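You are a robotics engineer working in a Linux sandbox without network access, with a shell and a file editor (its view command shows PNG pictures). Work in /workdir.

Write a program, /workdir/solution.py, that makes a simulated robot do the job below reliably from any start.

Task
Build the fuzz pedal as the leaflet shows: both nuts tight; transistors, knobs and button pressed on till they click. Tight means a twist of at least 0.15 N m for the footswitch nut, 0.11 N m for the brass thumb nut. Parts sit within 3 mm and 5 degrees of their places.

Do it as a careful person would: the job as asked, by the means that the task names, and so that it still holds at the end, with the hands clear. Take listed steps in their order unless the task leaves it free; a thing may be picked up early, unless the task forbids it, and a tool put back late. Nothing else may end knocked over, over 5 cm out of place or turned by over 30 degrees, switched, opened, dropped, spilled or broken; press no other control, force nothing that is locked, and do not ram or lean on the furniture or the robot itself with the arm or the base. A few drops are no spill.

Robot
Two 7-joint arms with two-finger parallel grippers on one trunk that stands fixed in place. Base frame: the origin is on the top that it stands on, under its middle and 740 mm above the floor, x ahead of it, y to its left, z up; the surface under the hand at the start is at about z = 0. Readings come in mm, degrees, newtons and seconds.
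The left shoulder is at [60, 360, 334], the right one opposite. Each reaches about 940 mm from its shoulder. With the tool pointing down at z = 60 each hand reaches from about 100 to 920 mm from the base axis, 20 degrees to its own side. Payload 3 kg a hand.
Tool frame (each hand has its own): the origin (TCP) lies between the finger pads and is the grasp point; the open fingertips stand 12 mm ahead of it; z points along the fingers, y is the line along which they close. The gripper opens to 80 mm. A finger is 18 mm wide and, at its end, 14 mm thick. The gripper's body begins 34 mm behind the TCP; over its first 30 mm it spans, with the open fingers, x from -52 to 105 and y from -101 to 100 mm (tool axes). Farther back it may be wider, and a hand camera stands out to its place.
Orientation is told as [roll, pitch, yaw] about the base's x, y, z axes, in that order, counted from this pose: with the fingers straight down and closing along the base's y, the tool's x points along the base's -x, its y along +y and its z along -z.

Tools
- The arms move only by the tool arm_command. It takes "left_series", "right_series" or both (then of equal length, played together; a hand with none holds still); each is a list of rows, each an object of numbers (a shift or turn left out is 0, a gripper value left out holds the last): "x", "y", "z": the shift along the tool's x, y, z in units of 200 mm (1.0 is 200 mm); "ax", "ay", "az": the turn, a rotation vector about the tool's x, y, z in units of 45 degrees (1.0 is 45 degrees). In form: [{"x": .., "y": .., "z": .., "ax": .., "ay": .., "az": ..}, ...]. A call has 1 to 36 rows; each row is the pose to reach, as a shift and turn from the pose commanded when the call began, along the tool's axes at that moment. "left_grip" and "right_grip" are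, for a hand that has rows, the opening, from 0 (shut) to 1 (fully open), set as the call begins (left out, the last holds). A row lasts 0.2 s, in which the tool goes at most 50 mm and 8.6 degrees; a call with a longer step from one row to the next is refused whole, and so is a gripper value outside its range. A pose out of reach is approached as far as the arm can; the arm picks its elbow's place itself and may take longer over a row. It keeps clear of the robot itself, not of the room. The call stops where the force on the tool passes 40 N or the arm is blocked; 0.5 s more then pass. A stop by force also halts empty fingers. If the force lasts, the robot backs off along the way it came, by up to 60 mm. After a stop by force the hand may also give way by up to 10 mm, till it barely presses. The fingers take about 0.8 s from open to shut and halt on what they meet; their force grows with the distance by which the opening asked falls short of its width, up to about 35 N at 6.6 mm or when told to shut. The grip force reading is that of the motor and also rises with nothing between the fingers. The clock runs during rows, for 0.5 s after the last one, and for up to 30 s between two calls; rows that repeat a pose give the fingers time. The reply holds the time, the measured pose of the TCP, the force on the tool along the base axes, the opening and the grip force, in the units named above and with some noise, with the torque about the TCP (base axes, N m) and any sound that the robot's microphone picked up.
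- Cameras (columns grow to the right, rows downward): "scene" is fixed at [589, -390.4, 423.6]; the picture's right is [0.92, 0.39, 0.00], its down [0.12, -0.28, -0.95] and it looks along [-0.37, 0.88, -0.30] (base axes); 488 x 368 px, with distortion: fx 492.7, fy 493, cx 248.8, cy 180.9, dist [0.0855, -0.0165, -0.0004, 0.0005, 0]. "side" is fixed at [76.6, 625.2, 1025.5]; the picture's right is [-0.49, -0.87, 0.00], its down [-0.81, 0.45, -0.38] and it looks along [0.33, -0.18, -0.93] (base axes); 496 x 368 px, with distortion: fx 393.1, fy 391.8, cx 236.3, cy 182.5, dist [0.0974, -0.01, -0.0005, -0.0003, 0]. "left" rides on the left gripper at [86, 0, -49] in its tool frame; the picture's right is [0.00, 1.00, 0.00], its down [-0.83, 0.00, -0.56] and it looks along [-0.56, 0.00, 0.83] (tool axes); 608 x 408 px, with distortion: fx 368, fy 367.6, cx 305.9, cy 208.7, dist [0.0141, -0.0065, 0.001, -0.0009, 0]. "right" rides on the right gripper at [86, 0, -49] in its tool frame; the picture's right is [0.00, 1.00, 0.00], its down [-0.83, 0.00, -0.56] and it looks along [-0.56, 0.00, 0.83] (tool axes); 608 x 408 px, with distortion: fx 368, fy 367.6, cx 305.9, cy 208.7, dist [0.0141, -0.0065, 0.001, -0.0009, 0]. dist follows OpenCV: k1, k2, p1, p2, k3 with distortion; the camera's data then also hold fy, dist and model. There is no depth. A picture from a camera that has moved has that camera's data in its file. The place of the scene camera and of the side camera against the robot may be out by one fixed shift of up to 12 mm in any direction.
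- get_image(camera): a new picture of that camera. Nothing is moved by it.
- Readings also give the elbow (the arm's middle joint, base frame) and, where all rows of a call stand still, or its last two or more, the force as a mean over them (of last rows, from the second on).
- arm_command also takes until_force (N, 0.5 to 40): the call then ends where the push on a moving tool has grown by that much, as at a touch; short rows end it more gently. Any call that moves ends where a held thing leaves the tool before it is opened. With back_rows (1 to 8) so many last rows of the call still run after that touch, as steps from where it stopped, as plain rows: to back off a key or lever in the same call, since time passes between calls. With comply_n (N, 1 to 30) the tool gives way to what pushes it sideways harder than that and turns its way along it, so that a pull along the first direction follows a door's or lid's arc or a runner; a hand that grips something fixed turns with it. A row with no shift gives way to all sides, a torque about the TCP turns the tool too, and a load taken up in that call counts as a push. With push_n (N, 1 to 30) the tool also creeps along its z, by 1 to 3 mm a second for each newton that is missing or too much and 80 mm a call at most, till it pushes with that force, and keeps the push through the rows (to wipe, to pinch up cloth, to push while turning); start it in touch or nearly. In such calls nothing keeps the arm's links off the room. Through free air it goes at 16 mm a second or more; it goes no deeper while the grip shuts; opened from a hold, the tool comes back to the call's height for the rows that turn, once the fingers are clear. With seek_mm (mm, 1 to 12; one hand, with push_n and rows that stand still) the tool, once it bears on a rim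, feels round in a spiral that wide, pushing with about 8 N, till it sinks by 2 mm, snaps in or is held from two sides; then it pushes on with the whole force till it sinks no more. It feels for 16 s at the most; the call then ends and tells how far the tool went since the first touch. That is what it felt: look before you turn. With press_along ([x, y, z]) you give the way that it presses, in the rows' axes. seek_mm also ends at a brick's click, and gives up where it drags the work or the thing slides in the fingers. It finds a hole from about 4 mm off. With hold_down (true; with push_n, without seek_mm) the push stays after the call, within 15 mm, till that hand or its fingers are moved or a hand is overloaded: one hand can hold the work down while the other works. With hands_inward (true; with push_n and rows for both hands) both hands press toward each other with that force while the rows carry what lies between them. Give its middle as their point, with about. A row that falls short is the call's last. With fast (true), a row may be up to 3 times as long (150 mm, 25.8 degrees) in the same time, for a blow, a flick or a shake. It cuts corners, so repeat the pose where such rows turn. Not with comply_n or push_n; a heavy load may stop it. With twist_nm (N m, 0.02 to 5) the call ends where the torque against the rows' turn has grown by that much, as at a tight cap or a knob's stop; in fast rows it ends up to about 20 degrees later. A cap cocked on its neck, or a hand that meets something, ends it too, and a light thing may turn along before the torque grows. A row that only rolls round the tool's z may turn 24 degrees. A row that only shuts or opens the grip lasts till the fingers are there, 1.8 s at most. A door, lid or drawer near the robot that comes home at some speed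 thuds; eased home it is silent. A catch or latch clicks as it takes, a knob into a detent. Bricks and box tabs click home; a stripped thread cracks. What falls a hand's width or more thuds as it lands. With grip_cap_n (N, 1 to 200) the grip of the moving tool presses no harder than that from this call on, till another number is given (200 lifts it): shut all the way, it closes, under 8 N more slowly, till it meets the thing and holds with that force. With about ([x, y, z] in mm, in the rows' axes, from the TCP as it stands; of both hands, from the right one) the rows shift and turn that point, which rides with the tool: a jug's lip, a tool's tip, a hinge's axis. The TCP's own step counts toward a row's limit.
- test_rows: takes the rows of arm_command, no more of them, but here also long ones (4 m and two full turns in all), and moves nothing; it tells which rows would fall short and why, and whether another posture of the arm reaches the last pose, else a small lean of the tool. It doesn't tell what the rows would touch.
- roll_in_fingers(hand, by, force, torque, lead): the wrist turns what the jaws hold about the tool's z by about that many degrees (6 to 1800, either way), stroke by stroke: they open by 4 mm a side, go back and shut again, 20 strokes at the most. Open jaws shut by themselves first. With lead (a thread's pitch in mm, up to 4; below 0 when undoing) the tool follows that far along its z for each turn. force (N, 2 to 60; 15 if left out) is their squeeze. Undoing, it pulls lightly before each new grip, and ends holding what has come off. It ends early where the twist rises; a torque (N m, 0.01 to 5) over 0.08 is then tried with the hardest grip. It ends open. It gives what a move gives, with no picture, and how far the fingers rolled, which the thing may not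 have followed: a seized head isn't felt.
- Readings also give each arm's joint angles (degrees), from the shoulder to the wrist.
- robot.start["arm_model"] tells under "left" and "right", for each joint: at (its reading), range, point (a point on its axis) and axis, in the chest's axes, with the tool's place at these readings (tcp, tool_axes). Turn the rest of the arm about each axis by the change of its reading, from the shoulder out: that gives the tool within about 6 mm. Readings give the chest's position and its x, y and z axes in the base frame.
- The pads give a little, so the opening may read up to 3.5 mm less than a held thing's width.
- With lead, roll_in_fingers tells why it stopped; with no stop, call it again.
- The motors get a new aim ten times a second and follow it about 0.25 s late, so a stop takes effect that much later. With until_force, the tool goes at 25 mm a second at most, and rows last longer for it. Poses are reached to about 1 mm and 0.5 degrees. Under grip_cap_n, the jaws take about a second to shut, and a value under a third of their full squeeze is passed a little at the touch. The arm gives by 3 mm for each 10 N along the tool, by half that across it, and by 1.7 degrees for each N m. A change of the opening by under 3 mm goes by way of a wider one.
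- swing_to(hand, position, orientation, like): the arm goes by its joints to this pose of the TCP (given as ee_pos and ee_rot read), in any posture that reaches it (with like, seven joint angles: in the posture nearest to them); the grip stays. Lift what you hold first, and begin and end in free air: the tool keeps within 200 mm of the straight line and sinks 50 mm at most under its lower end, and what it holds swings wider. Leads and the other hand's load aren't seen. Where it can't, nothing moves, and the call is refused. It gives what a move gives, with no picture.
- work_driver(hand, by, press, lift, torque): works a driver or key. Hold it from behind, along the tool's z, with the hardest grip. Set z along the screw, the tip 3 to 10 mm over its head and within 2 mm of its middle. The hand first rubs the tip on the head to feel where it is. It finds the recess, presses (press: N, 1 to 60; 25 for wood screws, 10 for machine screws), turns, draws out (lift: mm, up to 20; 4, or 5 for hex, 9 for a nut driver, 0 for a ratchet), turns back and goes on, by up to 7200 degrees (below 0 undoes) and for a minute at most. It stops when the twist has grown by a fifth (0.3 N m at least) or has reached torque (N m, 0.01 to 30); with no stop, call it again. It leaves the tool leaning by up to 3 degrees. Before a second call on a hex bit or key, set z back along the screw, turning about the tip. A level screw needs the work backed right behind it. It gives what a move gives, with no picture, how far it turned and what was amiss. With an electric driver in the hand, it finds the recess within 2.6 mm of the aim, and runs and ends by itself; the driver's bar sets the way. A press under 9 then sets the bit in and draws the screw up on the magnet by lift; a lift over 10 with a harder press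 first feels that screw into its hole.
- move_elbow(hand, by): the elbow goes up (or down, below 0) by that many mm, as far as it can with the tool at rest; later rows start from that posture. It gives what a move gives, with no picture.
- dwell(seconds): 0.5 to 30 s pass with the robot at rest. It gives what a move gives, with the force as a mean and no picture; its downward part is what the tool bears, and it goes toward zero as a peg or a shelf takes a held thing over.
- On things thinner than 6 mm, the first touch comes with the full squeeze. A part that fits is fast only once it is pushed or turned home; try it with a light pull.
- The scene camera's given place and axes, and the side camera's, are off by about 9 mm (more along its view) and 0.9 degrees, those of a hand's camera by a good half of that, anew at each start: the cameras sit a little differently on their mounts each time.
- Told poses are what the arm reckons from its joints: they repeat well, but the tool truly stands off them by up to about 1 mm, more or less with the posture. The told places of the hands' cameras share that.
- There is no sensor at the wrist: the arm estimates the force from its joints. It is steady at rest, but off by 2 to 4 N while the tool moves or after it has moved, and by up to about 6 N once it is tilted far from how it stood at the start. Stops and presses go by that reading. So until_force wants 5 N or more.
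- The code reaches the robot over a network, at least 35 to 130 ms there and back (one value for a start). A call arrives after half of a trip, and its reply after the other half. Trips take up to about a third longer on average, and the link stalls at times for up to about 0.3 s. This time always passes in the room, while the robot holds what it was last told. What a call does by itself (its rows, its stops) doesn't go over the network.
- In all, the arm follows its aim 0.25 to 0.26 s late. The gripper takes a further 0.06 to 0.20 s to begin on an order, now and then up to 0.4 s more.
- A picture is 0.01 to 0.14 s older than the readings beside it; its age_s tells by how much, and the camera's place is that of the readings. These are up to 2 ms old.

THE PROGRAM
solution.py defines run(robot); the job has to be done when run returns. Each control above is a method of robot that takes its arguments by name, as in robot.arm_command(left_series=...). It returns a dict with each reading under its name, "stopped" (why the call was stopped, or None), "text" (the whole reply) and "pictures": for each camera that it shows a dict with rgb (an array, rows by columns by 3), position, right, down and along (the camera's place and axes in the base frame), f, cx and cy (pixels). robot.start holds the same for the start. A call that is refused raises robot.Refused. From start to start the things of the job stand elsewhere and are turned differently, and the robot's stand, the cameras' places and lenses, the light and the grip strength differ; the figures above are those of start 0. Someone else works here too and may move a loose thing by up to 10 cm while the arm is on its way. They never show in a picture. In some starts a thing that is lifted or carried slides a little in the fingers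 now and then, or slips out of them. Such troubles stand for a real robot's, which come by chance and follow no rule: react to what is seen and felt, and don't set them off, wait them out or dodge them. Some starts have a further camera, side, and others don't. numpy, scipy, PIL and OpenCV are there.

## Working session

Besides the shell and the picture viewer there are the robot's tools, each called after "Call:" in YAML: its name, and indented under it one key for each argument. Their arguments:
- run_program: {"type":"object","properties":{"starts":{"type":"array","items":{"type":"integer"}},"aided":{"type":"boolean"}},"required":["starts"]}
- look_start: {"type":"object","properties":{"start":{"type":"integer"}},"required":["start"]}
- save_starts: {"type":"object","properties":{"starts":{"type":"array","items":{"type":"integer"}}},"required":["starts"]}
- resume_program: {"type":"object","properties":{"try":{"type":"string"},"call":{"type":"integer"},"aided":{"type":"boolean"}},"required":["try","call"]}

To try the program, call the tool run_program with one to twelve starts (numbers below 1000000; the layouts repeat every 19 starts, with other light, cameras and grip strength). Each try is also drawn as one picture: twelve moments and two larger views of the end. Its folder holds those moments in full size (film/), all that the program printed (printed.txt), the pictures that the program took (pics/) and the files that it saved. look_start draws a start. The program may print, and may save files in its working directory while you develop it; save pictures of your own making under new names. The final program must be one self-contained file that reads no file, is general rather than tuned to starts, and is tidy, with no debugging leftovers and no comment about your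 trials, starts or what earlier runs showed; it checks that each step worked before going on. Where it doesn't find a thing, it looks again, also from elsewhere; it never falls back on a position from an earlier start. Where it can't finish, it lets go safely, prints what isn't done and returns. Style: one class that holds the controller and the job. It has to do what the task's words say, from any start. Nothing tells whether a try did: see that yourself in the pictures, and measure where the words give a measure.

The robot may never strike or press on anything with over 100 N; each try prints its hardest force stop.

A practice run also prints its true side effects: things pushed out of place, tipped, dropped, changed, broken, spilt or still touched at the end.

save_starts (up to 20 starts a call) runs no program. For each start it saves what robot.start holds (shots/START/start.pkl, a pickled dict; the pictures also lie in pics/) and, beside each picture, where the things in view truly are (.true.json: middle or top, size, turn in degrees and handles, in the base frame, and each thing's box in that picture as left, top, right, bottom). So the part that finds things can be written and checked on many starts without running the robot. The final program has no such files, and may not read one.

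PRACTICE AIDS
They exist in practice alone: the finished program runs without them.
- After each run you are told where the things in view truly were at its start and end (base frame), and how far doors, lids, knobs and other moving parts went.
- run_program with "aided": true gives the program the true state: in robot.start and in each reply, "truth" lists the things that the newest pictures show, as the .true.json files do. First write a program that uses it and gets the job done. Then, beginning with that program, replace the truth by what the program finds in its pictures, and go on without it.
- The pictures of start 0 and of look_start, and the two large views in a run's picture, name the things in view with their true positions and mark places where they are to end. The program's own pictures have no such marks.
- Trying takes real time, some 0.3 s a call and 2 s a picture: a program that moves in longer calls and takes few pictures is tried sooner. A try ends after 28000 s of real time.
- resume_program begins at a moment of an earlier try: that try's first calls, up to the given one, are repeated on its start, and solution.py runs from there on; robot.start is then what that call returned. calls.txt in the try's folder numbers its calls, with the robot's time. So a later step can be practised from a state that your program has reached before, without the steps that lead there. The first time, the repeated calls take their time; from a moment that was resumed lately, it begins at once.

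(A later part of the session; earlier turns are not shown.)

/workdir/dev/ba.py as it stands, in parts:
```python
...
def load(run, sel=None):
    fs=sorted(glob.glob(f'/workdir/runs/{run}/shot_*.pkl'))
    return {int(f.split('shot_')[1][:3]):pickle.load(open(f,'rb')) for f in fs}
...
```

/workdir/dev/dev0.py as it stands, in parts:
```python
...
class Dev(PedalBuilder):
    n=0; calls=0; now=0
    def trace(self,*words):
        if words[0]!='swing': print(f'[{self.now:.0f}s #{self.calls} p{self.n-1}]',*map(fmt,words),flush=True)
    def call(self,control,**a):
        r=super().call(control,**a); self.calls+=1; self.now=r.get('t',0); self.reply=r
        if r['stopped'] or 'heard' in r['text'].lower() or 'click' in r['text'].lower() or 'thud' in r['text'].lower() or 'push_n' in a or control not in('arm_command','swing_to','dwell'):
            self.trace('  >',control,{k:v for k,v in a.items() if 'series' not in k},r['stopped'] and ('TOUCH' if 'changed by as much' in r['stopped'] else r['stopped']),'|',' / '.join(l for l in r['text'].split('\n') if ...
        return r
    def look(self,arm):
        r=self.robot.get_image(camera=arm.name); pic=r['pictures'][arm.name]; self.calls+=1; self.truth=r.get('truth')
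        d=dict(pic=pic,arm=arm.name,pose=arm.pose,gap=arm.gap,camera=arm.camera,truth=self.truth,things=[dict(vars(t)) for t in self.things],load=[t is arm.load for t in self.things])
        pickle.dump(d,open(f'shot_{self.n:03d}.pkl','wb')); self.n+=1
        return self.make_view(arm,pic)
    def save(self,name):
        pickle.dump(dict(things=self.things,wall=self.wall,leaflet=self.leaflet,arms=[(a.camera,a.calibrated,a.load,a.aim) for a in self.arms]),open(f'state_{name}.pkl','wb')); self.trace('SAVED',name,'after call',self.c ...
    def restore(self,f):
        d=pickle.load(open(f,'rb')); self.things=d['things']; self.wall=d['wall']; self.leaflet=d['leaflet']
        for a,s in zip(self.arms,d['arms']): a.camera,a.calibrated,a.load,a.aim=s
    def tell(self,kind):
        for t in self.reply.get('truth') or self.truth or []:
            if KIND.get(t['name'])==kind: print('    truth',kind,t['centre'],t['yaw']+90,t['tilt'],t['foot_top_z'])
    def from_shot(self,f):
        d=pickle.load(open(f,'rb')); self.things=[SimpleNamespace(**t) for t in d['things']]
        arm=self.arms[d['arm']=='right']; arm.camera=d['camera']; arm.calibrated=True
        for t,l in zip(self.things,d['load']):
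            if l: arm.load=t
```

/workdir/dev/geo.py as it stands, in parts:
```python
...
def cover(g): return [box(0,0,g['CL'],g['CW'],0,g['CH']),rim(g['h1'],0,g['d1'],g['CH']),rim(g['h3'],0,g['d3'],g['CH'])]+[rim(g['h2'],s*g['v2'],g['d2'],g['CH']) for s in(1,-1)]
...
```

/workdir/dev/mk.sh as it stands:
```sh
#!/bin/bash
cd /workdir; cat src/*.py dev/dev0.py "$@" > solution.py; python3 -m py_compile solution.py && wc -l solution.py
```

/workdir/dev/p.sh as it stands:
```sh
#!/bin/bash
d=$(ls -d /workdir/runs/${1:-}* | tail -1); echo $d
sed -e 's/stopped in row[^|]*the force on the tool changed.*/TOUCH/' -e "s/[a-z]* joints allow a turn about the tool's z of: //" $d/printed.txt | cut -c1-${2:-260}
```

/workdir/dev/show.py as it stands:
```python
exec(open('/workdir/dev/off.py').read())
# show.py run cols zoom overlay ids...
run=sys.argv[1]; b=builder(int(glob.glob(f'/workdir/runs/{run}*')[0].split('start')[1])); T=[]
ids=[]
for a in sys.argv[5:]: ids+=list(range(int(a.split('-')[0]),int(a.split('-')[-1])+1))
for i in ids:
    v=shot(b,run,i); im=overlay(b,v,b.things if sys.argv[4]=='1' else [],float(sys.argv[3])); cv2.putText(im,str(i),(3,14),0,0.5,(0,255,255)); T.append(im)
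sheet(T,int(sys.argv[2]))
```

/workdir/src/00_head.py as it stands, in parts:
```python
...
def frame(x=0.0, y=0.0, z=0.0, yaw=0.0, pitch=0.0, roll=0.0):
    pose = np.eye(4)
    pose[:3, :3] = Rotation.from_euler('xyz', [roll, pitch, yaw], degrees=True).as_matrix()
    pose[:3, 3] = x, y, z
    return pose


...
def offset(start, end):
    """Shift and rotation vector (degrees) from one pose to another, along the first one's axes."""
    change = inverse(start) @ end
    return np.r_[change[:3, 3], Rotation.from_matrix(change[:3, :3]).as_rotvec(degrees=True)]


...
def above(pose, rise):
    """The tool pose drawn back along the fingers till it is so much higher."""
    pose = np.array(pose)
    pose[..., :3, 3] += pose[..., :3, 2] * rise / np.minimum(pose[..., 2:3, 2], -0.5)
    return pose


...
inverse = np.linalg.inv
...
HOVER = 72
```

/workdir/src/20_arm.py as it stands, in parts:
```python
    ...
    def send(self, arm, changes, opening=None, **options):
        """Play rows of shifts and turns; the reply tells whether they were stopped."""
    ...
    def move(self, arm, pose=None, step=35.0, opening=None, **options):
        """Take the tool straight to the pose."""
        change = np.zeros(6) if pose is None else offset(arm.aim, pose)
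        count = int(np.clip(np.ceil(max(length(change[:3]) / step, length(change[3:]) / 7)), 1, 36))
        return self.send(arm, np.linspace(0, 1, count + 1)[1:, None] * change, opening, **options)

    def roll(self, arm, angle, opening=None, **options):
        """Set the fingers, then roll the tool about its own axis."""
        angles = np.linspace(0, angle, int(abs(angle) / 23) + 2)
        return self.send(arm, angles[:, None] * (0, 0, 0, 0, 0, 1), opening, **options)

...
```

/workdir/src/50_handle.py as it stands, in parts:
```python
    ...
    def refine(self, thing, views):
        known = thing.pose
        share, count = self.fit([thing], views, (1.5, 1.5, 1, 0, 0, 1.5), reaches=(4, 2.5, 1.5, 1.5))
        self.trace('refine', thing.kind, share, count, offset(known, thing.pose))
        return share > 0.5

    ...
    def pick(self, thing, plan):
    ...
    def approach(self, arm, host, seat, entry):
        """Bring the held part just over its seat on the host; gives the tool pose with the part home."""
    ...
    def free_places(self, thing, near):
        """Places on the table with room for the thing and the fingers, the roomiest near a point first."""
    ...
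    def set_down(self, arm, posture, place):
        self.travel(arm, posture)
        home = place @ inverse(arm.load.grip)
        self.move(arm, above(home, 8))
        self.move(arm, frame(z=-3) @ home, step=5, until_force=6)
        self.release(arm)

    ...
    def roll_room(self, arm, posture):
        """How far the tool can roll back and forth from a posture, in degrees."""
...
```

Call:
resume_program:
  try: "021_start7"
  call: 195
  aided: true

```text
start 7: the program ran to its end; ended at 328 s after 119 calls; force stops 0; side effects: none; picture: runs/022_start7/film.png
truly, at the start (base frame, mm): pedal base middle [396.0, 163.0, 29.0], turned -75.0 degrees; pedal battery middle [237.0, 137.0, 9.0], turned -152.0 degrees; fuzz circuit board middle [250.0, 36.0, 18.0], turned -88.0 degrees; spacer middle [337.0, -62.0, 9.0], turned -91.0 degrees; spacer middle [150.0, -6.0, 9.0], turned 130.0 degrees; footswitch middle [455.0, 50.0, 25.0], turned 74.0 degrees; pedal cover middle [347.0, 288.0, 22.0], turned 84.0 degrees; transistor middle [229.0, 264.0, 8.0], turned -97.0 degrees; pedal knob middle [258.0, 198.0, 8.0], turned 38.0 degrees; transistor middle [330.0, 28.0, 8.0], turned -139.0 degrees; pedal knob middle [175.0, 314.0, 8.0], turned -80.0 degrees; footswitch nut middle [89.0, 228.0, 5.0], turned 80.0 degrees; brass thumb nut middle [372.0, 363.0, 6.0], turned -13.0 degrees; footswitch button middle [436.0, 357.0, 6.0], turned 138.0 degrees; pedal leaflet middle [613.0, 176.0, 133.0], turned -89.0 degrees; switch tip middle [436.0, -135.0, 9.0], turned -90.0 degrees
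truly, at the end (base frame, mm): pedal base middle [396.0, 165.0, 29.0], turned -75.0 degrees; pedal battery middle [425.0, 173.0, 15.0], turned -75.0 degrees; fuzz circuit board middle [423.0, 173.0, 44.0], turned -75.0 degrees; spacer middle [383.0, 162.0, 37.0], turned -76.0 degrees; spacer middle [464.0, 183.0, 37.0], turned -61.0 degrees; footswitch middle [336.0, 149.0, 43.0], turned 105.0 degrees; pedal cover middle [397.0, 166.0, 28.0], turned -75.0 degrees; transistor middle [403.0, 181.0, 37.0], turned -101.0 degrees; pedal knob middle [258.0, 198.0, 8.0], turned 38.0 degrees; transistor middle [410.0, 155.0, 36.0], turned -135.0 degrees; pedal knob middle [175.0, 314.0, 8.0], turned -80.0 degrees; footswitch nut middle [89.0, 228.0, 5.0], turned 80.0 degrees; brass thumb nut middle [464.0, 183.0, 56.0], turned -46.0 degrees; footswitch button middle [436.0, 357.0, 6.0], turned 138.0 degrees; pedal leaflet middle [613.0, 176.0, 133.0], turned -89.0 degrees; control knob middle [366.0, -135.0, 8.0], turned -90.0 degrees
 -3.07  -0.04  -0.39 -79.99] [ 0.2 -1.2  0.5] 0.16 26.30 43.60
[271s #60 p16] forth [ 0.18  0.35 -2.87 -0.16 -0.17 40.31] [-1.4 -2.   0.3] 0.07 15.10 149.60
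    truth thumb nut [464.0, 183.0, 57.0] -61.0 0 [52.0, 63.0]
turned 1201.4040714586008
[274s #63 p17] again [ -0.08   0.53  -1.67  -0.35  -0.42 -80.19] [ 0.2 -3.9  1.2] 0.13 26.00 43.20
[276s #64 p17] forth [-0.67 -0.14 -1.87 -0.03 -0.23 40.01] [ 3.4 -4.7  1.1] 0.09 15.10 149.40
    truth thumb nut [464.0, 183.0, 57.0] 179.0 0 [51.0, 62.0]
turned 1321.32381592512
[279s #67 p18] again [  0.14   0.57  -1.47  -0.06  -0.24 -79.89] [-0.3 -1.9  1.8] 0.01 26.00 43.60
[282s #68 p18]   > arm_command {'twist_nm': 0.12, 'right_grip': 0.0} stopped in row 6 (right hand): the torque grew by the amount asked; the commanded pose is now the measured one | 
[282s #68 p18] forth [-0.38  0.19 -1.47 -0.01 -0.2  -7.99] [ 1.5 -0.7  0.8] 0.06 15.10 107.20
    truth thumb nut [464.0, 183.0, 57.0] 105.0 0 [51.0, 62.0]
turned 1393.2440316417144
[282s #69 p19] SAVED tight after call 69
   twist [0.03, 0.04, 0.04, 0.04, 0.05, 0.05] 0.041666666666666664 -7.993093818664582
[289s #76 p19] more [-0.06  0.21 -1.77  0.01 -0.2   7.21] [ 1.7 -1.2  0.1] 0.08 15.10 120.50
   twist [0.09, 0.09, 0.1, 0.1] 0.095 7.006890941614503
    truth thumb nut [464.0, 183.0, 57.0] 90.0 0 [51.0, 62.0]
[294s #82 p20] more [-0.06  0.21 -1.67  0.04 -0.2  22.21] [ 0.7 -3.4  1.5] 0.05 15.10 133.70
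   twist [0.03, 0.07, 0.06, 0.07] 0.0575 22.00687560379259
    truth thumb nut [464.0, 183.0, 57.0] 75.0 0 [51.0, 62.0]
[300s #88 p21] more [ 0.01  0.09 -1.67  0.06 -0.19 37.21] [-1.5 -2.9  2.2] 0.02 15.10 146.90
   twist [0.04, 0.02, 0.03, 0.03] 0.03 37.006859952929645
    truth thumb nut [464.0, 183.0, 56.0] 60.0 0 [51.0, 62.0]
[305s #94 p22] more [ 0.01  0.09 -1.67  0.09 -0.19 52.21] [-0.6 -2.   0.8] -0.02 15.10 159.10
   twist [0.01, 0.04, 0.05, 0.03] 0.0325 52.006843758308314
    truth thumb nut [464.0, 183.0, 56.0] 44.0 0 [51.0, 62.0]
[310s #100 p23] open [ 0.01  0.09 -1.67 -0.   -0.23 52.01] [ 1.5 -2.1  0.8] 0.01 26.00 159.00
   twist [0.02, 0.01, 0.02, 0.01, 0.0, 0.01] 0.011666666666666667 52.00665565013918
    truth thumb nut [464.0, 183.0, 56.0] 44.0 0 [51.0, 62.0]
    truth base [396.0, 165.0, 29.0] 15.0 0 [0.0, 57.0]
   twist [0.04, 0.04, 0.05, 0.04] 0.0425 37.10654072853364
   twist [0.04, 0.05, 0.06, 0.06] 0.0525 52.306843427152806
[328s #119 p25] refine thumb nut 0.85 74 [-0.34 -0.54  0.29  0.   -0.    0.  ]
[328s #119 p25] SAVED thumb after call 119
```

```bash
cd /workdir; dev/p.sh 022 160 | grep -v "in hand\|SAVED" | head -60
```

```text
/workdir/runs/022_start7
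right
[204s #3 p0] locate thumb nut 0.83 95 [ 0.37 -0.47 -0.08  0.    0.    0.  ]
[206s #5 p1] refine thumb nut 0.85 191 [ 0.12 -0.03 -0.29 -0.    0.    0.  ]
[208s #7 p1] gripped [ 0.31  0.1   0.33  0.   -0.    0.2 ] 15.10 [-1.1 -3.2  1.7]
[212s #13 p4] locate cover 0.94 149 [ 0.07  0.17 -0.03  0.   -0.   -0.03]
[214s #16 p5] refine cover 0.90 319 [-0.17 -0.03  0.17 -0.   -0.   -0.04]
[217s #19 p5] over [  0.16   0.26 -10.47  -0.4    0.2    0.21]
[218s #20 p5] down [-0.08  0.53 -6.17 -0.3   0.2   0.21] [-0.5 -4.1  6.9] 0.04 15.10 113.80
    truth thumb nut [464.0, 184.0, 60.0] 60.0 0 [55.0, 66.0]
-80 40
[219s #22 p6] back [ -0.35   0.7   -4.47  -0.     0.   -79.79] [ 0.2 -3.7  2.7] 0.13 15.30 43.40
    truth thumb nut [464.0, 184.0, 60.0] 63.0 0 [55.0, 66.0]
[222s #24 p7] forth [-0.37  0.6  -4.27 -0.3   0.22 40.11] [-2.  -3.9  1.8] 0.07 15.10 149.10
    truth thumb nut [464.0, 184.0, 60.0] -57.0 0 [55.0, 66.0]
turned 120.02128025330836
[225s #27 p8] again [  0.06   0.69  -4.47   0.1   -0.22 -79.69] [ 0.7 -4.3  1.1] 0.04 26.30 43.70
[228s #28 p8] forth [-0.13  0.75 -4.27 -0.13  0.06 40.11] [-1.7 -2.3  0.1] 0.00 15.10 149.30
    truth thumb nut [464.0, 184.0, 60.0] 183.0 0 [54.0, 65.0]
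turned 240.04206965441458
[231s #31 p9] again [  0.74   0.52  -4.37  -0.36  -0.26 -79.99] [-0.4 -2.2  1.4] 0.06 26.30 43.20
[233s #32 p9] forth [ 0.43  0.91 -4.37 -0.29 -0.11 40.31] [-1.5 -1.7  2.1] 0.03 15.10 149.60
    truth thumb nut [464.0, 184.0, 59.0] 63.0 0 [54.0, 65.0]
turned 360.2622863524574
[236s #35 p10] again [  0.18  -0.06  -4.17  -0.14  -0.17 -79.99] [ 0.3 -3.2  2.1] 0.03 26.30 43.30
[238s #36 p10] forth [-0.04 -0.1  -3.87 -0.32 -0.01 40.41] [ 0.  -3.5  1.8] 0.06 15.10 149.50
    truth thumb nut [465.0, 182.0, 59.0] -57.0 0 [54.0, 65.0]
turned 480.58295352271284
[241s #39 p11] again [ -0.01   0.82  -4.57  -0.17   0.14 -80.09] [-0.4 -2.8  1.5] 0.04 26.30 43.10
[244s #40 p11] forth [-0.65 -0.46 -4.27 -0.29 -0.11 40.21] [ 1.1 -4.9  1.4] 0.07 15.10 149.40
    truth thumb nut [464.0, 183.0, 59.0] 181.0 0 [53.0, 64.0]
turned 600.7031715576898
[247s #43 p12] again [  0.1    0.06  -4.27  -0.15  -0.01 -79.99] [ 0.  -2.3  0.8] 0.10 26.30 43.20
[249s #44 p12] forth [-0.09  0.11 -4.07 -0.25 -0.2  40.11] [-1.3 -2.6  1.6] -0.05 15.10 149.50
    truth thumb nut [464.0, 183.0, 58.0] 61.0 0 [53.0, 64.0]
turned 720.7228678106208
[252s #47 p13] again [  0.3    0.01  -3.87   0.1   -0.22 -79.99] [ 0.3 -2.2  2.4] 0.08 26.00 43.50
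[255s #48 p13] forth [ 0.03  0.19 -3.57 -0.29 -0.11 40.21] [-0.7 -1.3  1.5] 0.07 15.10 149.60
    truth thumb nut [464.0, 183.0, 58.0] -59.0 0 [53.0, 64.0]
turned 840.8430858455977
[258s #51 p14] again [ -0.03   0.72  -3.17  -0.07  -0.08 -80.09] [-1.9 -2.4 -0.7] 0.07 26.00 43.20
[261s #52 p14] forth [ 0.04  0.6  -2.97 -0.16 -0.17 40.21] [ 0.6 -2.4  1.2] 0.11 15.10 149.60
    truth thumb nut [464.0, 184.0, 58.0] 180.0 0 [52.0, 63.0]
turned 960.9630505634415
[264s #55 p15] again [  0.36   1.03  -3.37  -0.35  -0.42 -79.79] [ 0.  -1.3  0.6] 0.03 26.00 43.50
[266s #56 p15] forth [-0.09  0.11 -2.57 -0.26  0.12 40.31] [-0.9 -4.6  1.2] 0.10 15.10 149.40
    truth thumb nut [464.0, 184.0, 57.0] 60.0 0 [52.0, 63.0]
turned 1081.1841077427666
[269s #59 p16] again [  0.52   0.06  -3.07  -0.04  -0.39 -79.99] [ 0.2 -1.2  0.5] 0.16 26.30 43.60
[271s #60 p16] forth [ 0.18  0.35 -2.87 -0.16 -0.17 40.31] [-1.4 -2.   0.3] 0.07 15.10 149.60
    truth thumb nut [464.0, 183.0, 57.0] -61.0 0 [52.0, 63.0]
turned 1201.4040714586008
[274s #63 p17] again [ -0.08   0.53  -1.67  -0.35  -0.42 -80.19] [ 0.2 -3.9  1.2] 0.13 26.00 43.20
[276s #64 p17] forth [-0.67 -0.14 -1.87 -0.03 -0.23 40.01] [ 3.4 -4.7  1.1] 0.09 15.10 149.40
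    truth thumb nut [464.0, 183.0, 57.0] 179.0 0 [51.0, 62.0]
turned 1321.32381592512
[279s #67 p18] again [  0.14   0.57  -1.47  -0.06  -0.24 -79.89] [-0.3 -1.9  1.8] 0.01 26.00 43.60
[282s #68 p18]   > arm_command {'twist_nm': 0.12, 'right_grip': 0.0} stopped in row 6 (right hand): the torque grew by the amount asked; the commanded pose is n
[282s #68 p18] forth [-0.38  0.19 -1.47 -0.01 -0.2  -7.99] [ 1.5 -0.7  0.8] 0.06 15.10 107.20
    truth thumb nut [464.0, 183.0, 57.0] 105.0 0 [51.0, 62.0]
```

```bash
cd /workdir; cat > dev/e12.py <<'E'
def run(robot):
    robot.start=dict(robot.start); s0=pickle.load(open('/workdir/shots/7/start.pkl','rb'))
    robot.start['pictures']=s0['pictures']
    b=Dev(robot); L,R=b.arms; t0=time.time(); arm=R
    b.restore('/workdir/runs/021_start7/state_transistor77.pkl')
    board,=[t for t in b.things if t.kind=='board']; home=board.pose@frame(-17.5,13.5,1.65)@inverse(arm.load.grip)
    home[:3,:3]=arm.pose[:3,:3]
    def st(w): b.trace(w,offset(home,arm.pose)[:3],offset(home,arm.aim)[:3],arm.force); b.look(arm); b.tell('transistor'); b.tell('board')
    b.move(arm, frame(z=home[2, 3] - arm.pose[2, 3] - 3) @ arm.aim, step=5, until_force=7); st('down')
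    b.move(arm,frame(z=-4)@arm.aim,step=2); st('more')
    b.move(arm,frame(z=7)@arm.aim,step=2); st('up')
    b.move(arm,frame(z=1.5)@arm.aim,step=2); st('up')
    b.move(arm,frame(z=1.5)@arm.aim,step=2); st('up')
    b.move(arm,frame(z=1.5)@arm.aim,step=2); st('up')
E
dev/mk.sh dev/e12.py
```

```text
989 solution.py
```

Call:
resume_program:
  try: "021_start7"
  call: 77
  aided: true

```text
start 7: the program ran to its end; ended at 91 s after 12 calls; force stops 0; side effects: fz can0 is still touched; picture: runs/023_start7/film.png
truly, at the start (base frame, mm): pedal base middle [396.0, 163.0, 29.0], turned -75.0 degrees; pedal battery middle [237.0, 137.0, 9.0], turned -152.0 degrees; fuzz circuit board middle [250.0, 36.0, 18.0], turned -88.0 degrees; spacer middle [337.0, -62.0, 9.0], turned -91.0 degrees; spacer middle [150.0, -6.0, 9.0], turned 130.0 degrees; footswitch middle [455.0, 50.0, 25.0], turned 74.0 degrees; pedal cover middle [347.0, 288.0, 22.0], turned 84.0 degrees; transistor middle [229.0, 264.0, 8.0], turned -97.0 degrees; pedal knob middle [258.0, 198.0, 8.0], turned 38.0 degrees; transistor middle [330.0, 28.0, 8.0], turned -139.0 degrees; pedal knob middle [175.0, 314.0, 8.0], turned -80.0 degrees; footswitch nut middle [89.0, 228.0, 5.0], turned 80.0 degrees; brass thumb nut middle [372.0, 363.0, 6.0], turned -13.0 degrees; footswitch button middle [436.0, 357.0, 6.0], turned 138.0 degrees; pedal leaflet middle [613.0, 176.0, 133.0], turned -89.0 degrees; switch tip middle [436.0, -135.0, 9.0], turned -90.0 degrees
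truly, at the end (base frame, mm): pedal base middle [396.0, 163.0, 29.0], turned -75.0 degrees; pedal battery middle [425.0, 171.0, 15.0], turned -75.0 degrees; fuzz circuit board middle [423.0, 171.0, 51.0], turned -75.0 degrees; spacer middle [337.0, -62.0, 9.0], turned -91.0 degrees; spacer middle [150.0, -6.0, 9.0], turned 130.0 degrees; footswitch middle [455.0, 50.0, 25.0], turned 74.0 degrees; pedal cover middle [347.0, 288.0, 22.0], turned 84.0 degrees; transistor middle [403.0, 179.0, 43.0], turned -104.0 degrees; pedal knob middle [258.0, 198.0, 8.0], turned 38.0 degrees; transistor middle [330.0, 28.0, 8.0], turned -139.0 degrees; pedal knob middle [175.0, 314.0, 8.0], turned -80.0 degrees; footswitch nut middle [89.0, 228.0, 5.0], turned 80.0 degrees; brass thumb nut middle [372.0, 363.0, 6.0], turned -13.0 degrees; footswitch button middle [436.0, 357.0, 6.0], turned 138.0 degrees; pedal leaflet middle [613.0, 176.0, 133.0], turned -89.0 degrees; control knob middle [366.0, -135.0, 8.0], turned -90.0 degrees
[86s #1 p-1]   > arm_command {'until_force': 7} TOUCH | heard: snap
[86s #1 p-1] down [ 0.93 -0.69 -0.07] [ 0.93 -0.69 -0.07] [-0.9 -3.5  1.9]
    truth transistor [403.0, 179.0, 36.0] -14.0 0 [28.0, 43.0]
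    truth transistor [330.0, 28.0, 8.0] -49.0 0 [0.0, 15.0]
    truth board [423.0, 171.0, 44.0] 15.0 0 [26.0, 62.0]
[87s #3 p0] more [ 1.08 -0.94 -0.07] [ 0.93 -0.7   3.93] [-3.1 -6.8 10.3]
    truth transistor [403.0, 179.0, 36.0] -14.0 0 [28.0, 43.0]
    truth transistor [330.0, 28.0, 8.0] -49.0 0 [0.0, 15.0]
    truth board [424.0, 171.0, 44.0] 15.0 0 [26.0, 62.0]
[89s #5 p1] up [ 1.03 -0.3  -3.27] [ 0.93 -0.69 -3.07] [-0.3 -2.7 -0.5]
    truth transistor [403.0, 179.0, 39.0] -14.0 0 [31.0, 46.0]
    truth transistor [330.0, 28.0, 8.0] -49.0 0 [0.0, 15.0]
    truth board [423.0, 171.0, 47.0] 15.0 0 [29.0, 65.0]
[90s #7 p2] up [ 1.23 -0.35 -4.47] [ 0.93 -0.69 -4.57] [-0.1 -2.8 -0.1]
    truth transistor [403.0, 179.0, 40.0] -14.0 0 [32.0, 47.0]
    truth transistor [330.0, 28.0, 8.0] -49.0 0 [0.0, 15.0]
    truth board [423.0, 171.0, 48.0] 15.0 0 [30.0, 66.0]
[90s #9 p3] up [ 1.13 -0.32 -6.27] [ 0.93 -0.68 -6.07] [ 0.2 -3.1  0.1]
    truth transistor [403.0, 179.0, 42.0] -14.0 0 [34.0, 49.0]
    truth transistor [330.0, 28.0, 8.0] -49.0 0 [0.0, 15.0]
    truth board [423.0, 171.0, 50.0] 15.0 0 [32.0, 68.0]
[91s #11 p4] up [ 0.96 -0.17 -7.07] [ 0.93 -0.68 -7.57] [ 0.1 -3.  -0.1]
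    truth transistor [403.0, 179.0, 43.0] -14.0 0 [35.0, 50.0]
    truth transistor [330.0, 28.0, 8.0] -49.0 0 [0.0, 15.0]
    truth board [423.0, 171.0, 51.0] 15.0 0 [33.0, 69.0]
```

```bash
cd /workdir; python3 - <<'E'
import pickle,glob
for r in ('021','022'):
  last=None
  for f in sorted(glob.glob(f'runs/{r}*/shot_*.pkl')):
    d=pickle.load(open(f,'rb')); s=[(t['centre'],t['yaw'],t['tilt'],t['foot_top_z']) for t in d['truth'] if t['name']=='transistor' and t['centre'][2]>30]
    if s and s!=last: print(f,s); last=s
E
sed -n 76,86p runs/022_start7/calls.txt; sed -n 76,86p runs/021_start7/calls.txt
```

```text
runs/021_start7/shot_024.pkl [([228.0, 264.0, 80.0], -97.0, 0, [72.0, 87.0])]
runs/021_start7/shot_025.pkl [([403.0, 179.0, 107.0], -104.0, 0, [100.0, 115.0])]
runs/021_start7/shot_026.pkl [([403.0, 179.0, 45.0], -104.0, 0, [37.0, 52.0])]
runs/021_start7/shot_027.pkl [([403.0, 179.0, 36.0], -104.0, 0, [28.0, 43.0])]
runs/021_start7/shot_028.pkl [([403.0, 180.0, 36.0], -104.0, 0, [28.0, 43.0])]
runs/021_start7/shot_033.pkl [([403.0, 180.0, 36.0], -104.0, 0, [28.0, 43.0]), ([330.0, 27.0, 79.0], -139.0, 0, [72.0, 87.0])]
runs/021_start7/shot_034.pkl [([403.0, 180.0, 36.0], -104.0, 0, [28.0, 43.0]), ([379.0, 169.0, 107.0], -135.0, 0, [99.0, 114.0])]
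runs/021_start7/shot_035.pkl [([403.0, 180.0, 36.0], -104.0, 0, [28.0, 43.0]), ([410.0, 154.0, 45.0], -135.0, 0, [38.0, 53.0])]
runs/021_start7/shot_036.pkl [([403.0, 180.0, 36.0], -104.0, 0, [28.0, 43.0]), ([410.0, 154.0, 36.0], -135.0, 0, [28.0, 43.0])]
runs/022_start7/shot_000.pkl [([403.0, 180.0, 36.0], -104.0, 0, [28.0, 43.0]), ([410.0, 154.0, 36.0], -135.0, 0, [28.0, 43.0])]
runs/022_start7/shot_006.pkl [([403.0, 181.0, 37.0], -101.0, 0, [29.0, 44.0]), ([410.0, 155.0, 36.0], -135.0, 0, [28.0, 43.0])]
runs/022_start7/shot_010.pkl [([403.0, 181.0, 37.0], -101.0, 0, [29.0, 44.0]), ([410.0, 156.0, 36.0], -135.0, 0, [28.0, 43.0])]
runs/022_start7/shot_011.pkl [([403.0, 181.0, 37.0], -102.0, 0, [29.0, 44.0]), ([410.0, 155.0, 36.0], -136.0, 0, [28.0, 43.0])]
runs/022_start7/shot_012.pkl [([403.0, 181.0, 37.0], -101.0, 0, [29.0, 44.0]), ([410.0, 155.0, 36.0], -135.0, 0, [28.0, 43.0])]
runs/022_start7/shot_015.pkl [([403.0, 182.0, 37.0], -101.0, 0, [29.0, 44.0]), ([410.0, 156.0, 36.0], -135.0, 0, [28.0, 43.0])]
runs/022_start7/shot_017.pkl [([403.0, 181.0, 37.0], -101.0, 0, [29.0, 44.0]), ([410.0, 155.0, 36.0], -136.0, 0, [28.0, 43.0])]
runs/022_start7/shot_018.pkl [([403.0, 181.0, 37.0], -101.0, 0, [29.0, 44.0]), ([410.0, 155.0, 36.0], -135.0, 0, [28.0, 43.0])]
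76 84.1 s get_image
77 84.9 s arm_command
78 85.9 s arm_command
79 85.9 s get_image
80 87.9 s arm_command
81 87.9 s get_image
82 89.3 s arm_command
83 90.5 s arm_command
84 90.5 s get_image
85 92.6 s swing_to
86 93.6 s arm_command
76 84.1 s get_image
77 84.9 s arm_command
78 85.9 s arm_command
79 85.9 s get_image
80 87.9 s arm_command
81 87.9 s get_image
82 89.3 s arm_command
83 90.5 s arm_command
84 90.5 s get_image
85 92.6 s swing_to
86 93.6 s arm_command
```

```bash
cd /workdir; cat > dev/e12.py <<'E'
def run(robot):
    print([l for l in robot.start['text'].split('\n') if not l.startswith(('left_','chest'))][:14])
    robot.start=dict(robot.start); s0=pickle.load(open('/workdir/shots/7/start.pkl','rb'))
    robot.start['pictures']=s0['pictures']
    b=Dev(robot); L,R=b.arms; t0=time.time(); arm=R
    b.restore('/workdir/runs/021_start7/state_transistor77.pkl')
    board,=[t for t in b.things if t.kind=='board']; home=board.pose@frame(-17.5,13.5,1.65)@inverse(arm.load.grip)
    home[:3,:3]=arm.pose[:3,:3]; arm.aim=frame(z=home[2,3]-3-arm.aim[2,3])@arm.aim
    def st(w): b.trace(w,offset(home,arm.pose)[:3],offset(home,arm.aim)[:3],arm.force); b.look(arm); b.tell('transistor'); b.tell('board')
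    st('start')
    b.move(arm,frame(z=7)@arm.aim,step=2); st('up')
    b.move(arm,frame(z=-7)@arm.aim,step=2); st('down')
    b.send(arm,np.zeros((7,6)),push_n=20); st('pushed')
    b.move(arm,frame(z=10)@arm.aim,step=2); st('up')
E
dev/mk.sh dev/e12.py
```

```text
989 solution.py
```

Call:
resume_program:
  try: "021_start7"
  call: 78
  aided: true

```text
start 7: the program crashed; ended at 86 s after 1 calls; force stops 0; side effects: fz can0 is still touched; picture: runs/024_start7/film.png
truly, at the start (base frame, mm): pedal base middle [396.0, 163.0, 29.0], turned -75.0 degrees; pedal battery middle [237.0, 137.0, 9.0], turned -152.0 degrees; fuzz circuit board middle [250.0, 36.0, 18.0], turned -88.0 degrees; spacer middle [337.0, -62.0, 9.0], turned -91.0 degrees; spacer middle [150.0, -6.0, 9.0], turned 130.0 degrees; footswitch middle [455.0, 50.0, 25.0], turned 74.0 degrees; pedal cover middle [347.0, 288.0, 22.0], turned 84.0 degrees; transistor middle [229.0, 264.0, 8.0], turned -97.0 degrees; pedal knob middle [258.0, 198.0, 8.0], turned 38.0 degrees; transistor middle [330.0, 28.0, 8.0], turned -139.0 degrees; pedal knob middle [175.0, 314.0, 8.0], turned -80.0 degrees; footswitch nut middle [89.0, 228.0, 5.0], turned 80.0 degrees; brass thumb nut middle [372.0, 363.0, 6.0], turned -13.0 degrees; footswitch button middle [436.0, 357.0, 6.0], turned 138.0 degrees; pedal leaflet middle [613.0, 176.0, 133.0], turned -89.0 degrees; switch tip middle [436.0, -135.0, 9.0], turned -90.0 degrees
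truly, at the end (base frame, mm): pedal base middle [396.0, 163.0, 29.0], turned -75.0 degrees; pedal battery middle [425.0, 171.0, 15.0], turned -75.0 degrees; fuzz circuit board middle [423.0, 171.0, 44.0], turned -75.0 degrees; spacer middle [337.0, -62.0, 9.0], turned -91.0 degrees; spacer middle [150.0, -6.0, 9.0], turned 130.0 degrees; footswitch middle [455.0, 50.0, 25.0], turned 74.0 degrees; pedal cover middle [347.0, 288.0, 22.0], turned 84.0 degrees; transistor middle [403.0, 179.0, 36.0], turned -104.0 degrees; pedal knob middle [258.0, 198.0, 8.0], turned 38.0 degrees; transistor middle [330.0, 28.0, 8.0], turned -139.0 degrees; pedal knob middle [175.0, 314.0, 8.0], turned -80.0 degrees; footswitch nut middle [89.0, 228.0, 5.0], turned 80.0 degrees; brass thumb nut middle [372.0, 363.0, 6.0], turned -13.0 degrees; footswitch button middle [436.0, 357.0, 6.0], turned 138.0 degrees; pedal leaflet middle [613.0, 176.0, 133.0], turned -89.0 degrees; control knob middle [366.0, -135.0, 8.0], turned -90.0 degrees
['t: 85.9', 'right_ee_pos: [403.8, 178.6, 46.3]', 'right_ee_rot: [0.1, 0.0, 165.4]', 'right_force: [-1.6, -4.5, 6.4]', 'right_wrist_torque: [0.26, -0.09, 0.05]', 'right_finger_gap: 8.8', 'right_grip_force: 25.9', 'right_joint angles: [46.4, 40.7, 11.4, 105.4, -12.9, 35.2, -99.7]', 'right_elbow: [233.3, -155.1, 521.1]', "right joints allow a turn about the tool's z of: [260.0, -130.0]", 'heard: snap']
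[0s #0 p-1] start [ 1.13 -0.33 -0.47] [ 1.17 -0.3   3.  ] [-1.6 -4.5  6.4]
Traceback (most recent call last):
  File "solution.py", line 985, in run
    st('start')
    ~~^^^^^^^^^
  File "solution.py", line 984, in st
    def st(w): b.trace(w,offset(home,arm.pose)[:3],offset(home,arm.aim)[:3],arm.force); b.look(arm); b.tell('transistor'); b.tell('board')
                                                                                                     ~~~~~~^^^^^^^^^^^^^^
  File "solution.py", line 969, in tell
    for t in self.reply.get('truth') or self.truth or []:
             ^^^^^^^^^^
AttributeError: 'Dev' object has no attribute 'reply'
```

```bash
cd /workdir; sed -i 's/    n=0; calls=0; now=0/    n=0; calls=0; now=0; reply={}/' dev/dev0.py; cat > dev/e11.py <<'E'
def run(robot):
    robot.start=dict(robot.start); s0=pickle.load(open('/workdir/shots/7/start.pkl','rb'))
    robot.start['pictures']=s0['pictures']
    b=Dev(robot); L,R=b.arms; t0=time.time(); arm=R
    b.restore('/workdir/runs/021_start7/state_cover.pkl'); L.calibrated=False
    get=lambda k:[t for t in b.things if t.kind==k]
    base,=get('base'); board,=get('board'); sw,=get('footswitch'); cover,=get('cover')
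    for kind,seat,entry,width in (('thumb nut',frame(70,0,43),8,16),('footswitch nut',frame(-62,0,43),20,24)):
        thing,=get(kind)
        plan=b.plan(thing,[cover.pose@seat])
        if plan is None:
            plan=b.plan(thing,b.free_places(thing,np.array([300,0])),True)
            b.pick(thing,plan); b.set_down(arm,plan.put.posture,plan.put.place); plan=b.plan(thing,[cover.pose@seat])
        b.pick(thing,plan)
        home=b.approach(arm,cover,seat,entry); b.save(kind[:4])
        def st(w): b.trace(w,offset(home,arm.pose)[[0,1,2,5]],arm.force,arm.twist,arm.gap,b.reply['right_grip_force'])
        over=arm.aim; rise=arm.pose[2,3]-home[2,3]
        b.move(arm,frame(z=-rise+4)@over,step=5); st('down'); b.look(arm); b.tell(thing.kind)
        back,forth=b.roll_room(arm,arm.q); print(back,forth)
        b.roll(arm,back); st('back'); b.look(arm); b.tell(thing.kind)
        start=arm.aim; turned=0; n=0
        while turned<3000 and n<3:
            r=b.roll(arm,forth-back,0); closed=arm.twist; a0=arm.pose; gap=arm.gap; turned+=forth-back; z=arm.pose[2,3]-home[2,3]
            b.call('dwell',seconds=0.5); c2=arm.twist
            b.move(arm,opening=width+6); b.trace('stroke',turned,z,closed,c2,arm.twist,c2-arm.twist,offset(a0,arm.pose)[5],gap)
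            n+=c2-arm.twist>0.08
            if turned<400 or turned>1600: b.look(arm); b.tell(kind)
            b.roll(arm,back-forth)
            b.move(arm,frame(z=-min(4,max(0,turned/360-1.5)))@start)
        thing.pose=cover.pose@seat; arm.load=None; b.move(arm,above(arm.aim,HOVER)); b.refine(thing,[b.look(arm)]); b.tell('base'); b.tell('transistor'); b.tell('footswitch'); b.save(kind[:4]+'done')
E
dev/mk.sh dev/e11.py
```

```text
1005 solution.py
```

Call:
resume_program:
  try: "021_start7"
  call: 195
  aided: true

```text
start 7: the program crashed; ended at 420 s after 180 calls; force stops 0; side effects: none; picture: runs/025_start7/film.png
truly, at the start (base frame, mm): pedal base middle [396.0, 163.0, 29.0], turned -75.0 degrees; pedal battery middle [237.0, 137.0, 9.0], turned -152.0 degrees; fuzz circuit board middle [250.0, 36.0, 18.0], turned -88.0 degrees; spacer middle [337.0, -62.0, 9.0], turned -91.0 degrees; spacer middle [150.0, -6.0, 9.0], turned 130.0 degrees; footswitch middle [455.0, 50.0, 25.0], turned 74.0 degrees; pedal cover middle [347.0, 288.0, 22.0], turned 84.0 degrees; transistor middle [229.0, 264.0, 8.0], turned -97.0 degrees; pedal knob middle [258.0, 198.0, 8.0], turned 38.0 degrees; transistor middle [330.0, 28.0, 8.0], turned -139.0 degrees; pedal knob middle [175.0, 314.0, 8.0], turned -80.0 degrees; footswitch nut middle [89.0, 228.0, 5.0], turned 80.0 degrees; brass thumb nut middle [372.0, 363.0, 6.0], turned -13.0 degrees; footswitch button middle [436.0, 357.0, 6.0], turned 138.0 degrees; pedal leaflet middle [613.0, 176.0, 133.0], turned -89.0 degrees; switch tip middle [436.0, -135.0, 9.0], turned -90.0 degrees
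truly, at the end (base frame, mm): pedal base middle [397.0, 164.0, 29.0], turned -76.0 degrees; fuzz circuit board middle [423.0, 171.0, 44.0], turned -76.0 degrees; footswitch middle [337.0, 149.0, 43.0], turned 104.0 degrees; pedal cover middle [397.0, 165.0, 28.0], turned -76.0 degrees; pedal knob middle [258.0, 198.0, 8.0], turned 38.0 degrees; pedal knob middle [175.0, 314.0, 8.0], turned -80.0 degrees; footswitch nut middle [293.0, -96.0, 5.0], turned 180.0 degrees; brass thumb nut middle [464.0, 181.0, 54.0], turned -33.0 degrees; footswitch button middle [436.0, 357.0, 6.0], turned 138.0 degrees; control knob middle [303.0, -138.0, 8.0], turned -89.0 degrees; control knob middle [236.0, -135.0, 8.0], turned -90.0 degrees; control knob middle [366.0, -135.0, 8.0], turned -90.0 degrees; cream pickup middle [266.0, -205.0, 16.0], turned -85.0 degrees; black pickup middle [396.0, -205.0, 16.0], turned -94.0 degrees; switch tip middle [436.0, -135.0, 9.0], turned -90.0 degrees; guitar body middle [351.0, -452.0, 37.0], turned -90.0 degrees
.0]
[345s #117 p15] stroke 2340 -0.88 -0.06 0.02 0.02 0.00 -0.30 15.30
    truth thumb nut [465.0, 181.0, 54.0] 59.0 0 [49.0, 60.0]
[352s #123 p16] stroke 2470 -0.98 -0.01 -0.02 0.02 -0.04 -0.20 15.30
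    truth thumb nut [464.0, 181.0, 54.0] 59.0 0 [49.0, 60.0]
[359s #129 p17] stroke 2600 -1.08 0.07 0.10 0.07 0.03 -0.10 15.30
    truth thumb nut [464.0, 181.0, 54.0] 59.0 0 [49.0, 60.0]
[366s #135 p18] stroke 2730 -1.08 -0.01 -0.04 0.00 -0.04 -0.20 15.30
    truth thumb nut [464.0, 182.0, 54.0] 58.0 0 [49.0, 60.0]
[373s #141 p19] stroke 2860 -1.08 0.19 0.12 0.12 0.00 -0.10 15.30
    truth thumb nut [464.0, 182.0, 54.0] 58.0 0 [49.0, 60.0]
[381s #147 p20] stroke 2990 -0.88 0.26 0.19 0.20 -0.01 -0.00 15.30
    truth thumb nut [464.0, 181.0, 54.0] 58.0 0 [49.0, 60.0]
[388s #153 p21] stroke 3120 -0.78 0.04 0.02 0.02 0.00 -0.00 15.30
    truth thumb nut [464.0, 181.0, 54.0] 57.0 0 [49.0, 60.0]
[392s #158 p23] refine thumb nut 0.58 74 [ 0.31 -0.27  0.01 -0.   -0.   -0.  ]
    truth base [397.0, 164.0, 29.0] 14.0 0 [0.0, 57.0]
    truth footswitch [337.0, 149.0, 43.0] 194.0 0 [18.0, 68.0]
[392s #158 p23] SAVED thumdone after call 158
[399s #162 p24] locate footswitch nut 0.56 139 [-0.15 -0.9  -0.06  0.    0.   -0.  ]
[402s #165 p25] refine footswitch nut 0.61 278 [ 0.45  0.08 -0.31 -0.    0.   -0.  ]
[404s #167 p25] gripped [ 0.31 -0.02  0.17 -0.06 -0.1  -0.08] 22.60 [ 0.8 -2.5  1.3]
[404s #168 p26] in hand footswitch nut 0.92 54 [-0.31 -0.03  0.    0.    0.   -0.  ] 22.60
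[405s #170 p27] in hand footswitch nut 0.84 53 [ 0.04  0.05  0.04  0.04  0.05 -0.  ] 22.60
[414s #175 p27]   > arm_command {'until_force': 6} TOUCH | 
[420s #180 p28] locate footswitch nut 0.41 139 [-4.8   0.36  0.02  0.   -0.   -0.  ]
Traceback (most recent call last):
  File "solution.py", line 990, in run
    home=b.approach(arm,cover,seat,entry); b.save(kind[:4])
  File "solution.py", line 873, in approach
    stance = self.stances(arm, thing, [host.pose @ seat], self.held(arm), 5)[0]
                                                          ~~~~~~~~~^^^^^
  File "solution.py", line 868, in held
    return [SimpleNamespace(pose=inverse(arm.load.grip), width=arm.gap)]
                                         ^^^^^^^^^^^^^
AttributeError: 'NoneType' object has no attribute 'grip'
```

```bash
cd /workdir; dev/p.sh 025 160 | grep -v "in hand\|locate\|TOUCH" | head -60
```

```text
/workdir/runs/025_start7
[206s #5 p1] refine thumb nut 0.80 191 [ 0.36  0.17 -0.15 -0.   -0.   -0.  ]
[209s #7 p1] gripped [-0.56 -0.09  0.31  0.2   0.1  -0.  ] 15.10 [-1.3 -2.7  1.7]
[215s #16 p5] refine cover 0.90 214 [-0.01 -0.09  0.07  0.   -0.    0.08]
[216s #17 p5] over [ -0.24   0.34 -11.33  -0.1    0.     0.01]
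[216s #17 p5] SAVED thum after call 17
[217s #18 p5] down [-0.45  0.36 -5.93  0.01] [-2.5 -6.   6.2] 0.05 15.10 25.90
    truth thumb nut [464.0, 182.0, 60.0] 75.0 0 [55.0, 66.0]
-70 60
[219s #20 p6] back [  0.15   0.07  -4.22 -69.79] [-0.6 -0.8  2.7] 0.09 15.10 26.20
    truth thumb nut [464.0, 182.0, 60.0] 78.0 0 [55.0, 66.0]
[223s #24 p7] stroke 130 3.92 0.08 0.07 0.06 0.01 0.00 15.10
    truth thumb nut [464.0, 182.0, 60.0] -48.0 0 [55.0, 66.0]
[230s #30 p8] stroke 260 2.92 0.05 0.04 0.07 -0.03 -0.20 15.10
    truth thumb nut [465.0, 181.0, 60.0] 182.0 0 [54.0, 65.0]
[237s #36 p9] stroke 390 3.72 0.07 0.07 0.06 0.01 -0.00 15.10
    truth thumb nut [464.0, 182.0, 59.0] 51.0 0 [54.0, 65.0]
[244s #42 p10] stroke 520 3.02 0.06 0.05 0.07 -0.02 -0.20 15.10
[252s #47 p10] stroke 650 2.92 -0.06 -0.05 -0.01 -0.04 -0.20 15.10
[258s #52 p10] stroke 780 2.62 0.10 0.09 0.10 -0.01 0.10 15.10
[266s #57 p10] stroke 910 2.92 0.06 0.06 0.07 -0.01 -0.20 15.10
[273s #62 p10] stroke 1040 1.82 0.09 0.11 0.11 0.00 0.10 15.10
[280s #67 p10] stroke 1170 1.92 0.02 0.00 0.01 -0.01 0.00 15.10
[287s #72 p10] stroke 1300 1.72 0.03 0.02 0.04 -0.02 -0.50 15.10
[294s #77 p10] stroke 1430 1.02 0.08 0.07 0.09 -0.02 -0.20 15.10
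[301s #82 p10] stroke 1560 0.82 0.03 0.03 0.01 0.02 -0.10 15.10
[308s #87 p10] stroke 1690 0.02 0.07 0.09 0.09 0.00 -0.10 15.10
    truth thumb nut [464.0, 182.0, 56.0] 194.0 0 [50.0, 61.0]
[315s #93 p11] stroke 1820 -0.18 0.08 0.05 0.05 0.00 -0.20 15.10
    truth thumb nut [464.0, 182.0, 55.0] 65.0 0 [50.0, 61.0]
[323s #99 p12] stroke 1950 -0.68 0.05 0.01 0.11 -0.10 0.00 15.10
    truth thumb nut [464.0, 183.0, 55.0] -65.0 0 [50.0, 61.0]
[330s #105 p13] stroke 2080 -0.68 0.08 0.06 0.06 0.00 0.00 15.10
    truth thumb nut [466.0, 181.0, 55.0] 165.0 0 [49.0, 60.0]
[337s #111 p14] stroke 2210 -0.58 0.15 0.06 0.07 -0.01 0.10 15.30
    truth thumb nut [465.0, 181.0, 54.0] 62.0 0 [49.0, 60.0]
[345s #117 p15] stroke 2340 -0.88 -0.06 0.02 0.02 0.00 -0.30 15.30
    truth thumb nut [465.0, 181.0, 54.0] 59.0 0 [49.0, 60.0]
[352s #123 p16] stroke 2470 -0.98 -0.01 -0.02 0.02 -0.04 -0.20 15.30
    truth thumb nut [464.0, 181.0, 54.0] 59.0 0 [49.0, 60.0]
[359s #129 p17] stroke 2600 -1.08 0.07 0.10 0.07 0.03 -0.10 15.30
    truth thumb nut [464.0, 181.0, 54.0] 59.0 0 [49.0, 60.0]
[366s #135 p18] stroke 2730 -1.08 -0.01 -0.04 0.00 -0.04 -0.20 15.30
    truth thumb nut [464.0, 182.0, 54.0] 58.0 0 [49.0, 60.0]
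[373s #141 p19] stroke 2860 -1.08 0.19 0.12 0.12 0.00 -0.10 15.30
    truth thumb nut [464.0, 182.0, 54.0] 58.0 0 [49.0, 60.0]
[381s #147 p20] stroke 2990 -0.88 0.26 0.19 0.20 -0.01 -0.00 15.30
    truth thumb nut [464.0, 181.0, 54.0] 58.0 0 [49.0, 60.0]
[388s #153 p21] stroke 3120 -0.78 0.04 0.02 0.02 0.00 -0.00 15.30
    truth thumb nut [464.0, 181.0, 54.0] 57.0 0 [49.0, 60.0]
[392s #158 p23] refine thumb nut 0.58 74 [ 0.31 -0.27  0.01 -0.   -0.   -0.  ]
    truth base [397.0, 164.0, 29.0] 14.0 0 [0.0, 57.0]
    truth footswitch [337.0, 149.0, 43.0] 194.0 0 [18.0, 68.0]
[392s #158 p23] SAVED thumdone after call 158
[402s #165 p25] refine footswitch nut 0.61 278 [ 0.45  0.08 -0.31 -0.    0.   -0.  ]
[404s #167 p25] gripped [ 0.31 -0.02  0.17 -0.06 -0.1  -0.08] 22.60 [ 0.8 -2.5  1.3]
Traceback (most recent call last):
```

```bash
cd /workdir; python3 - <<'E'
import pickle,glob
for r in ('022','025'):
  last=None
  for f in sorted(glob.glob(f'runs/{r}*/shot_*.pkl'))[:9]:
    d=pickle.load(open(f,'rb')); s=[(t['centre'],t['yaw'],t['tilt'],t['foot_top_z']) for t in d['truth'] if t['name']=='transistor' and t['centre'][2]>30]
    print(f,s)
E
python3 dev/show.py 025 2 1.3 0 6 22 23 28
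```

```text
runs/022_start7/shot_000.pkl [([403.0, 180.0, 36.0], -104.0, 0, [28.0, 43.0]), ([410.0, 154.0, 36.0], -135.0, 0, [28.0, 43.0])]
runs/022_start7/shot_001.pkl [([403.0, 180.0, 36.0], -104.0, 0, [28.0, 43.0]), ([410.0, 154.0, 36.0], -135.0, 0, [28.0, 43.0])]
runs/022_start7/shot_002.pkl [([403.0, 180.0, 36.0], -104.0, 0, [28.0, 43.0]), ([410.0, 154.0, 36.0], -135.0, 0, [28.0, 43.0])]
runs/022_start7/shot_003.pkl [([403.0, 180.0, 36.0], -104.0, 0, [28.0, 43.0]), ([410.0, 154.0, 36.0], -135.0, 0, [28.0, 43.0])]
runs/022_start7/shot_004.pkl [([403.0, 180.0, 36.0], -104.0, 0, [28.0, 43.0]), ([410.0, 154.0, 36.0], -135.0, 0, [28.0, 43.0])]
runs/022_start7/shot_005.pkl [([403.0, 180.0, 36.0], -104.0, 0, [28.0, 43.0]), ([410.0, 154.0, 36.0], -135.0, 0, [28.0, 43.0])]
runs/022_start7/shot_006.pkl [([403.0, 181.0, 37.0], -101.0, 0, [29.0, 44.0]), ([410.0, 155.0, 36.0], -135.0, 0, [28.0, 43.0])]
runs/022_start7/shot_007.pkl [([403.0, 181.0, 37.0], -101.0, 0, [29.0, 44.0]), ([410.0, 155.0, 36.0], -135.0, 0, [28.0, 43.0])]
runs/022_start7/shot_008.pkl [([403.0, 181.0, 37.0], -101.0, 0, [29.0, 44.0]), ([410.0, 155.0, 36.0], -135.0, 0, [28.0, 43.0])]
runs/025_start7/shot_000.pkl []
runs/025_start7/shot_001.pkl []
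runs/025_start7/shot_002.pkl []
runs/025_start7/shot_003.pkl []
runs/025_start7/shot_004.pkl []
runs/025_start7/shot_005.pkl []
runs/025_start7/shot_006.pkl []
runs/025_start7/shot_007.pkl []
runs/025_start7/shot_008.pkl []
```

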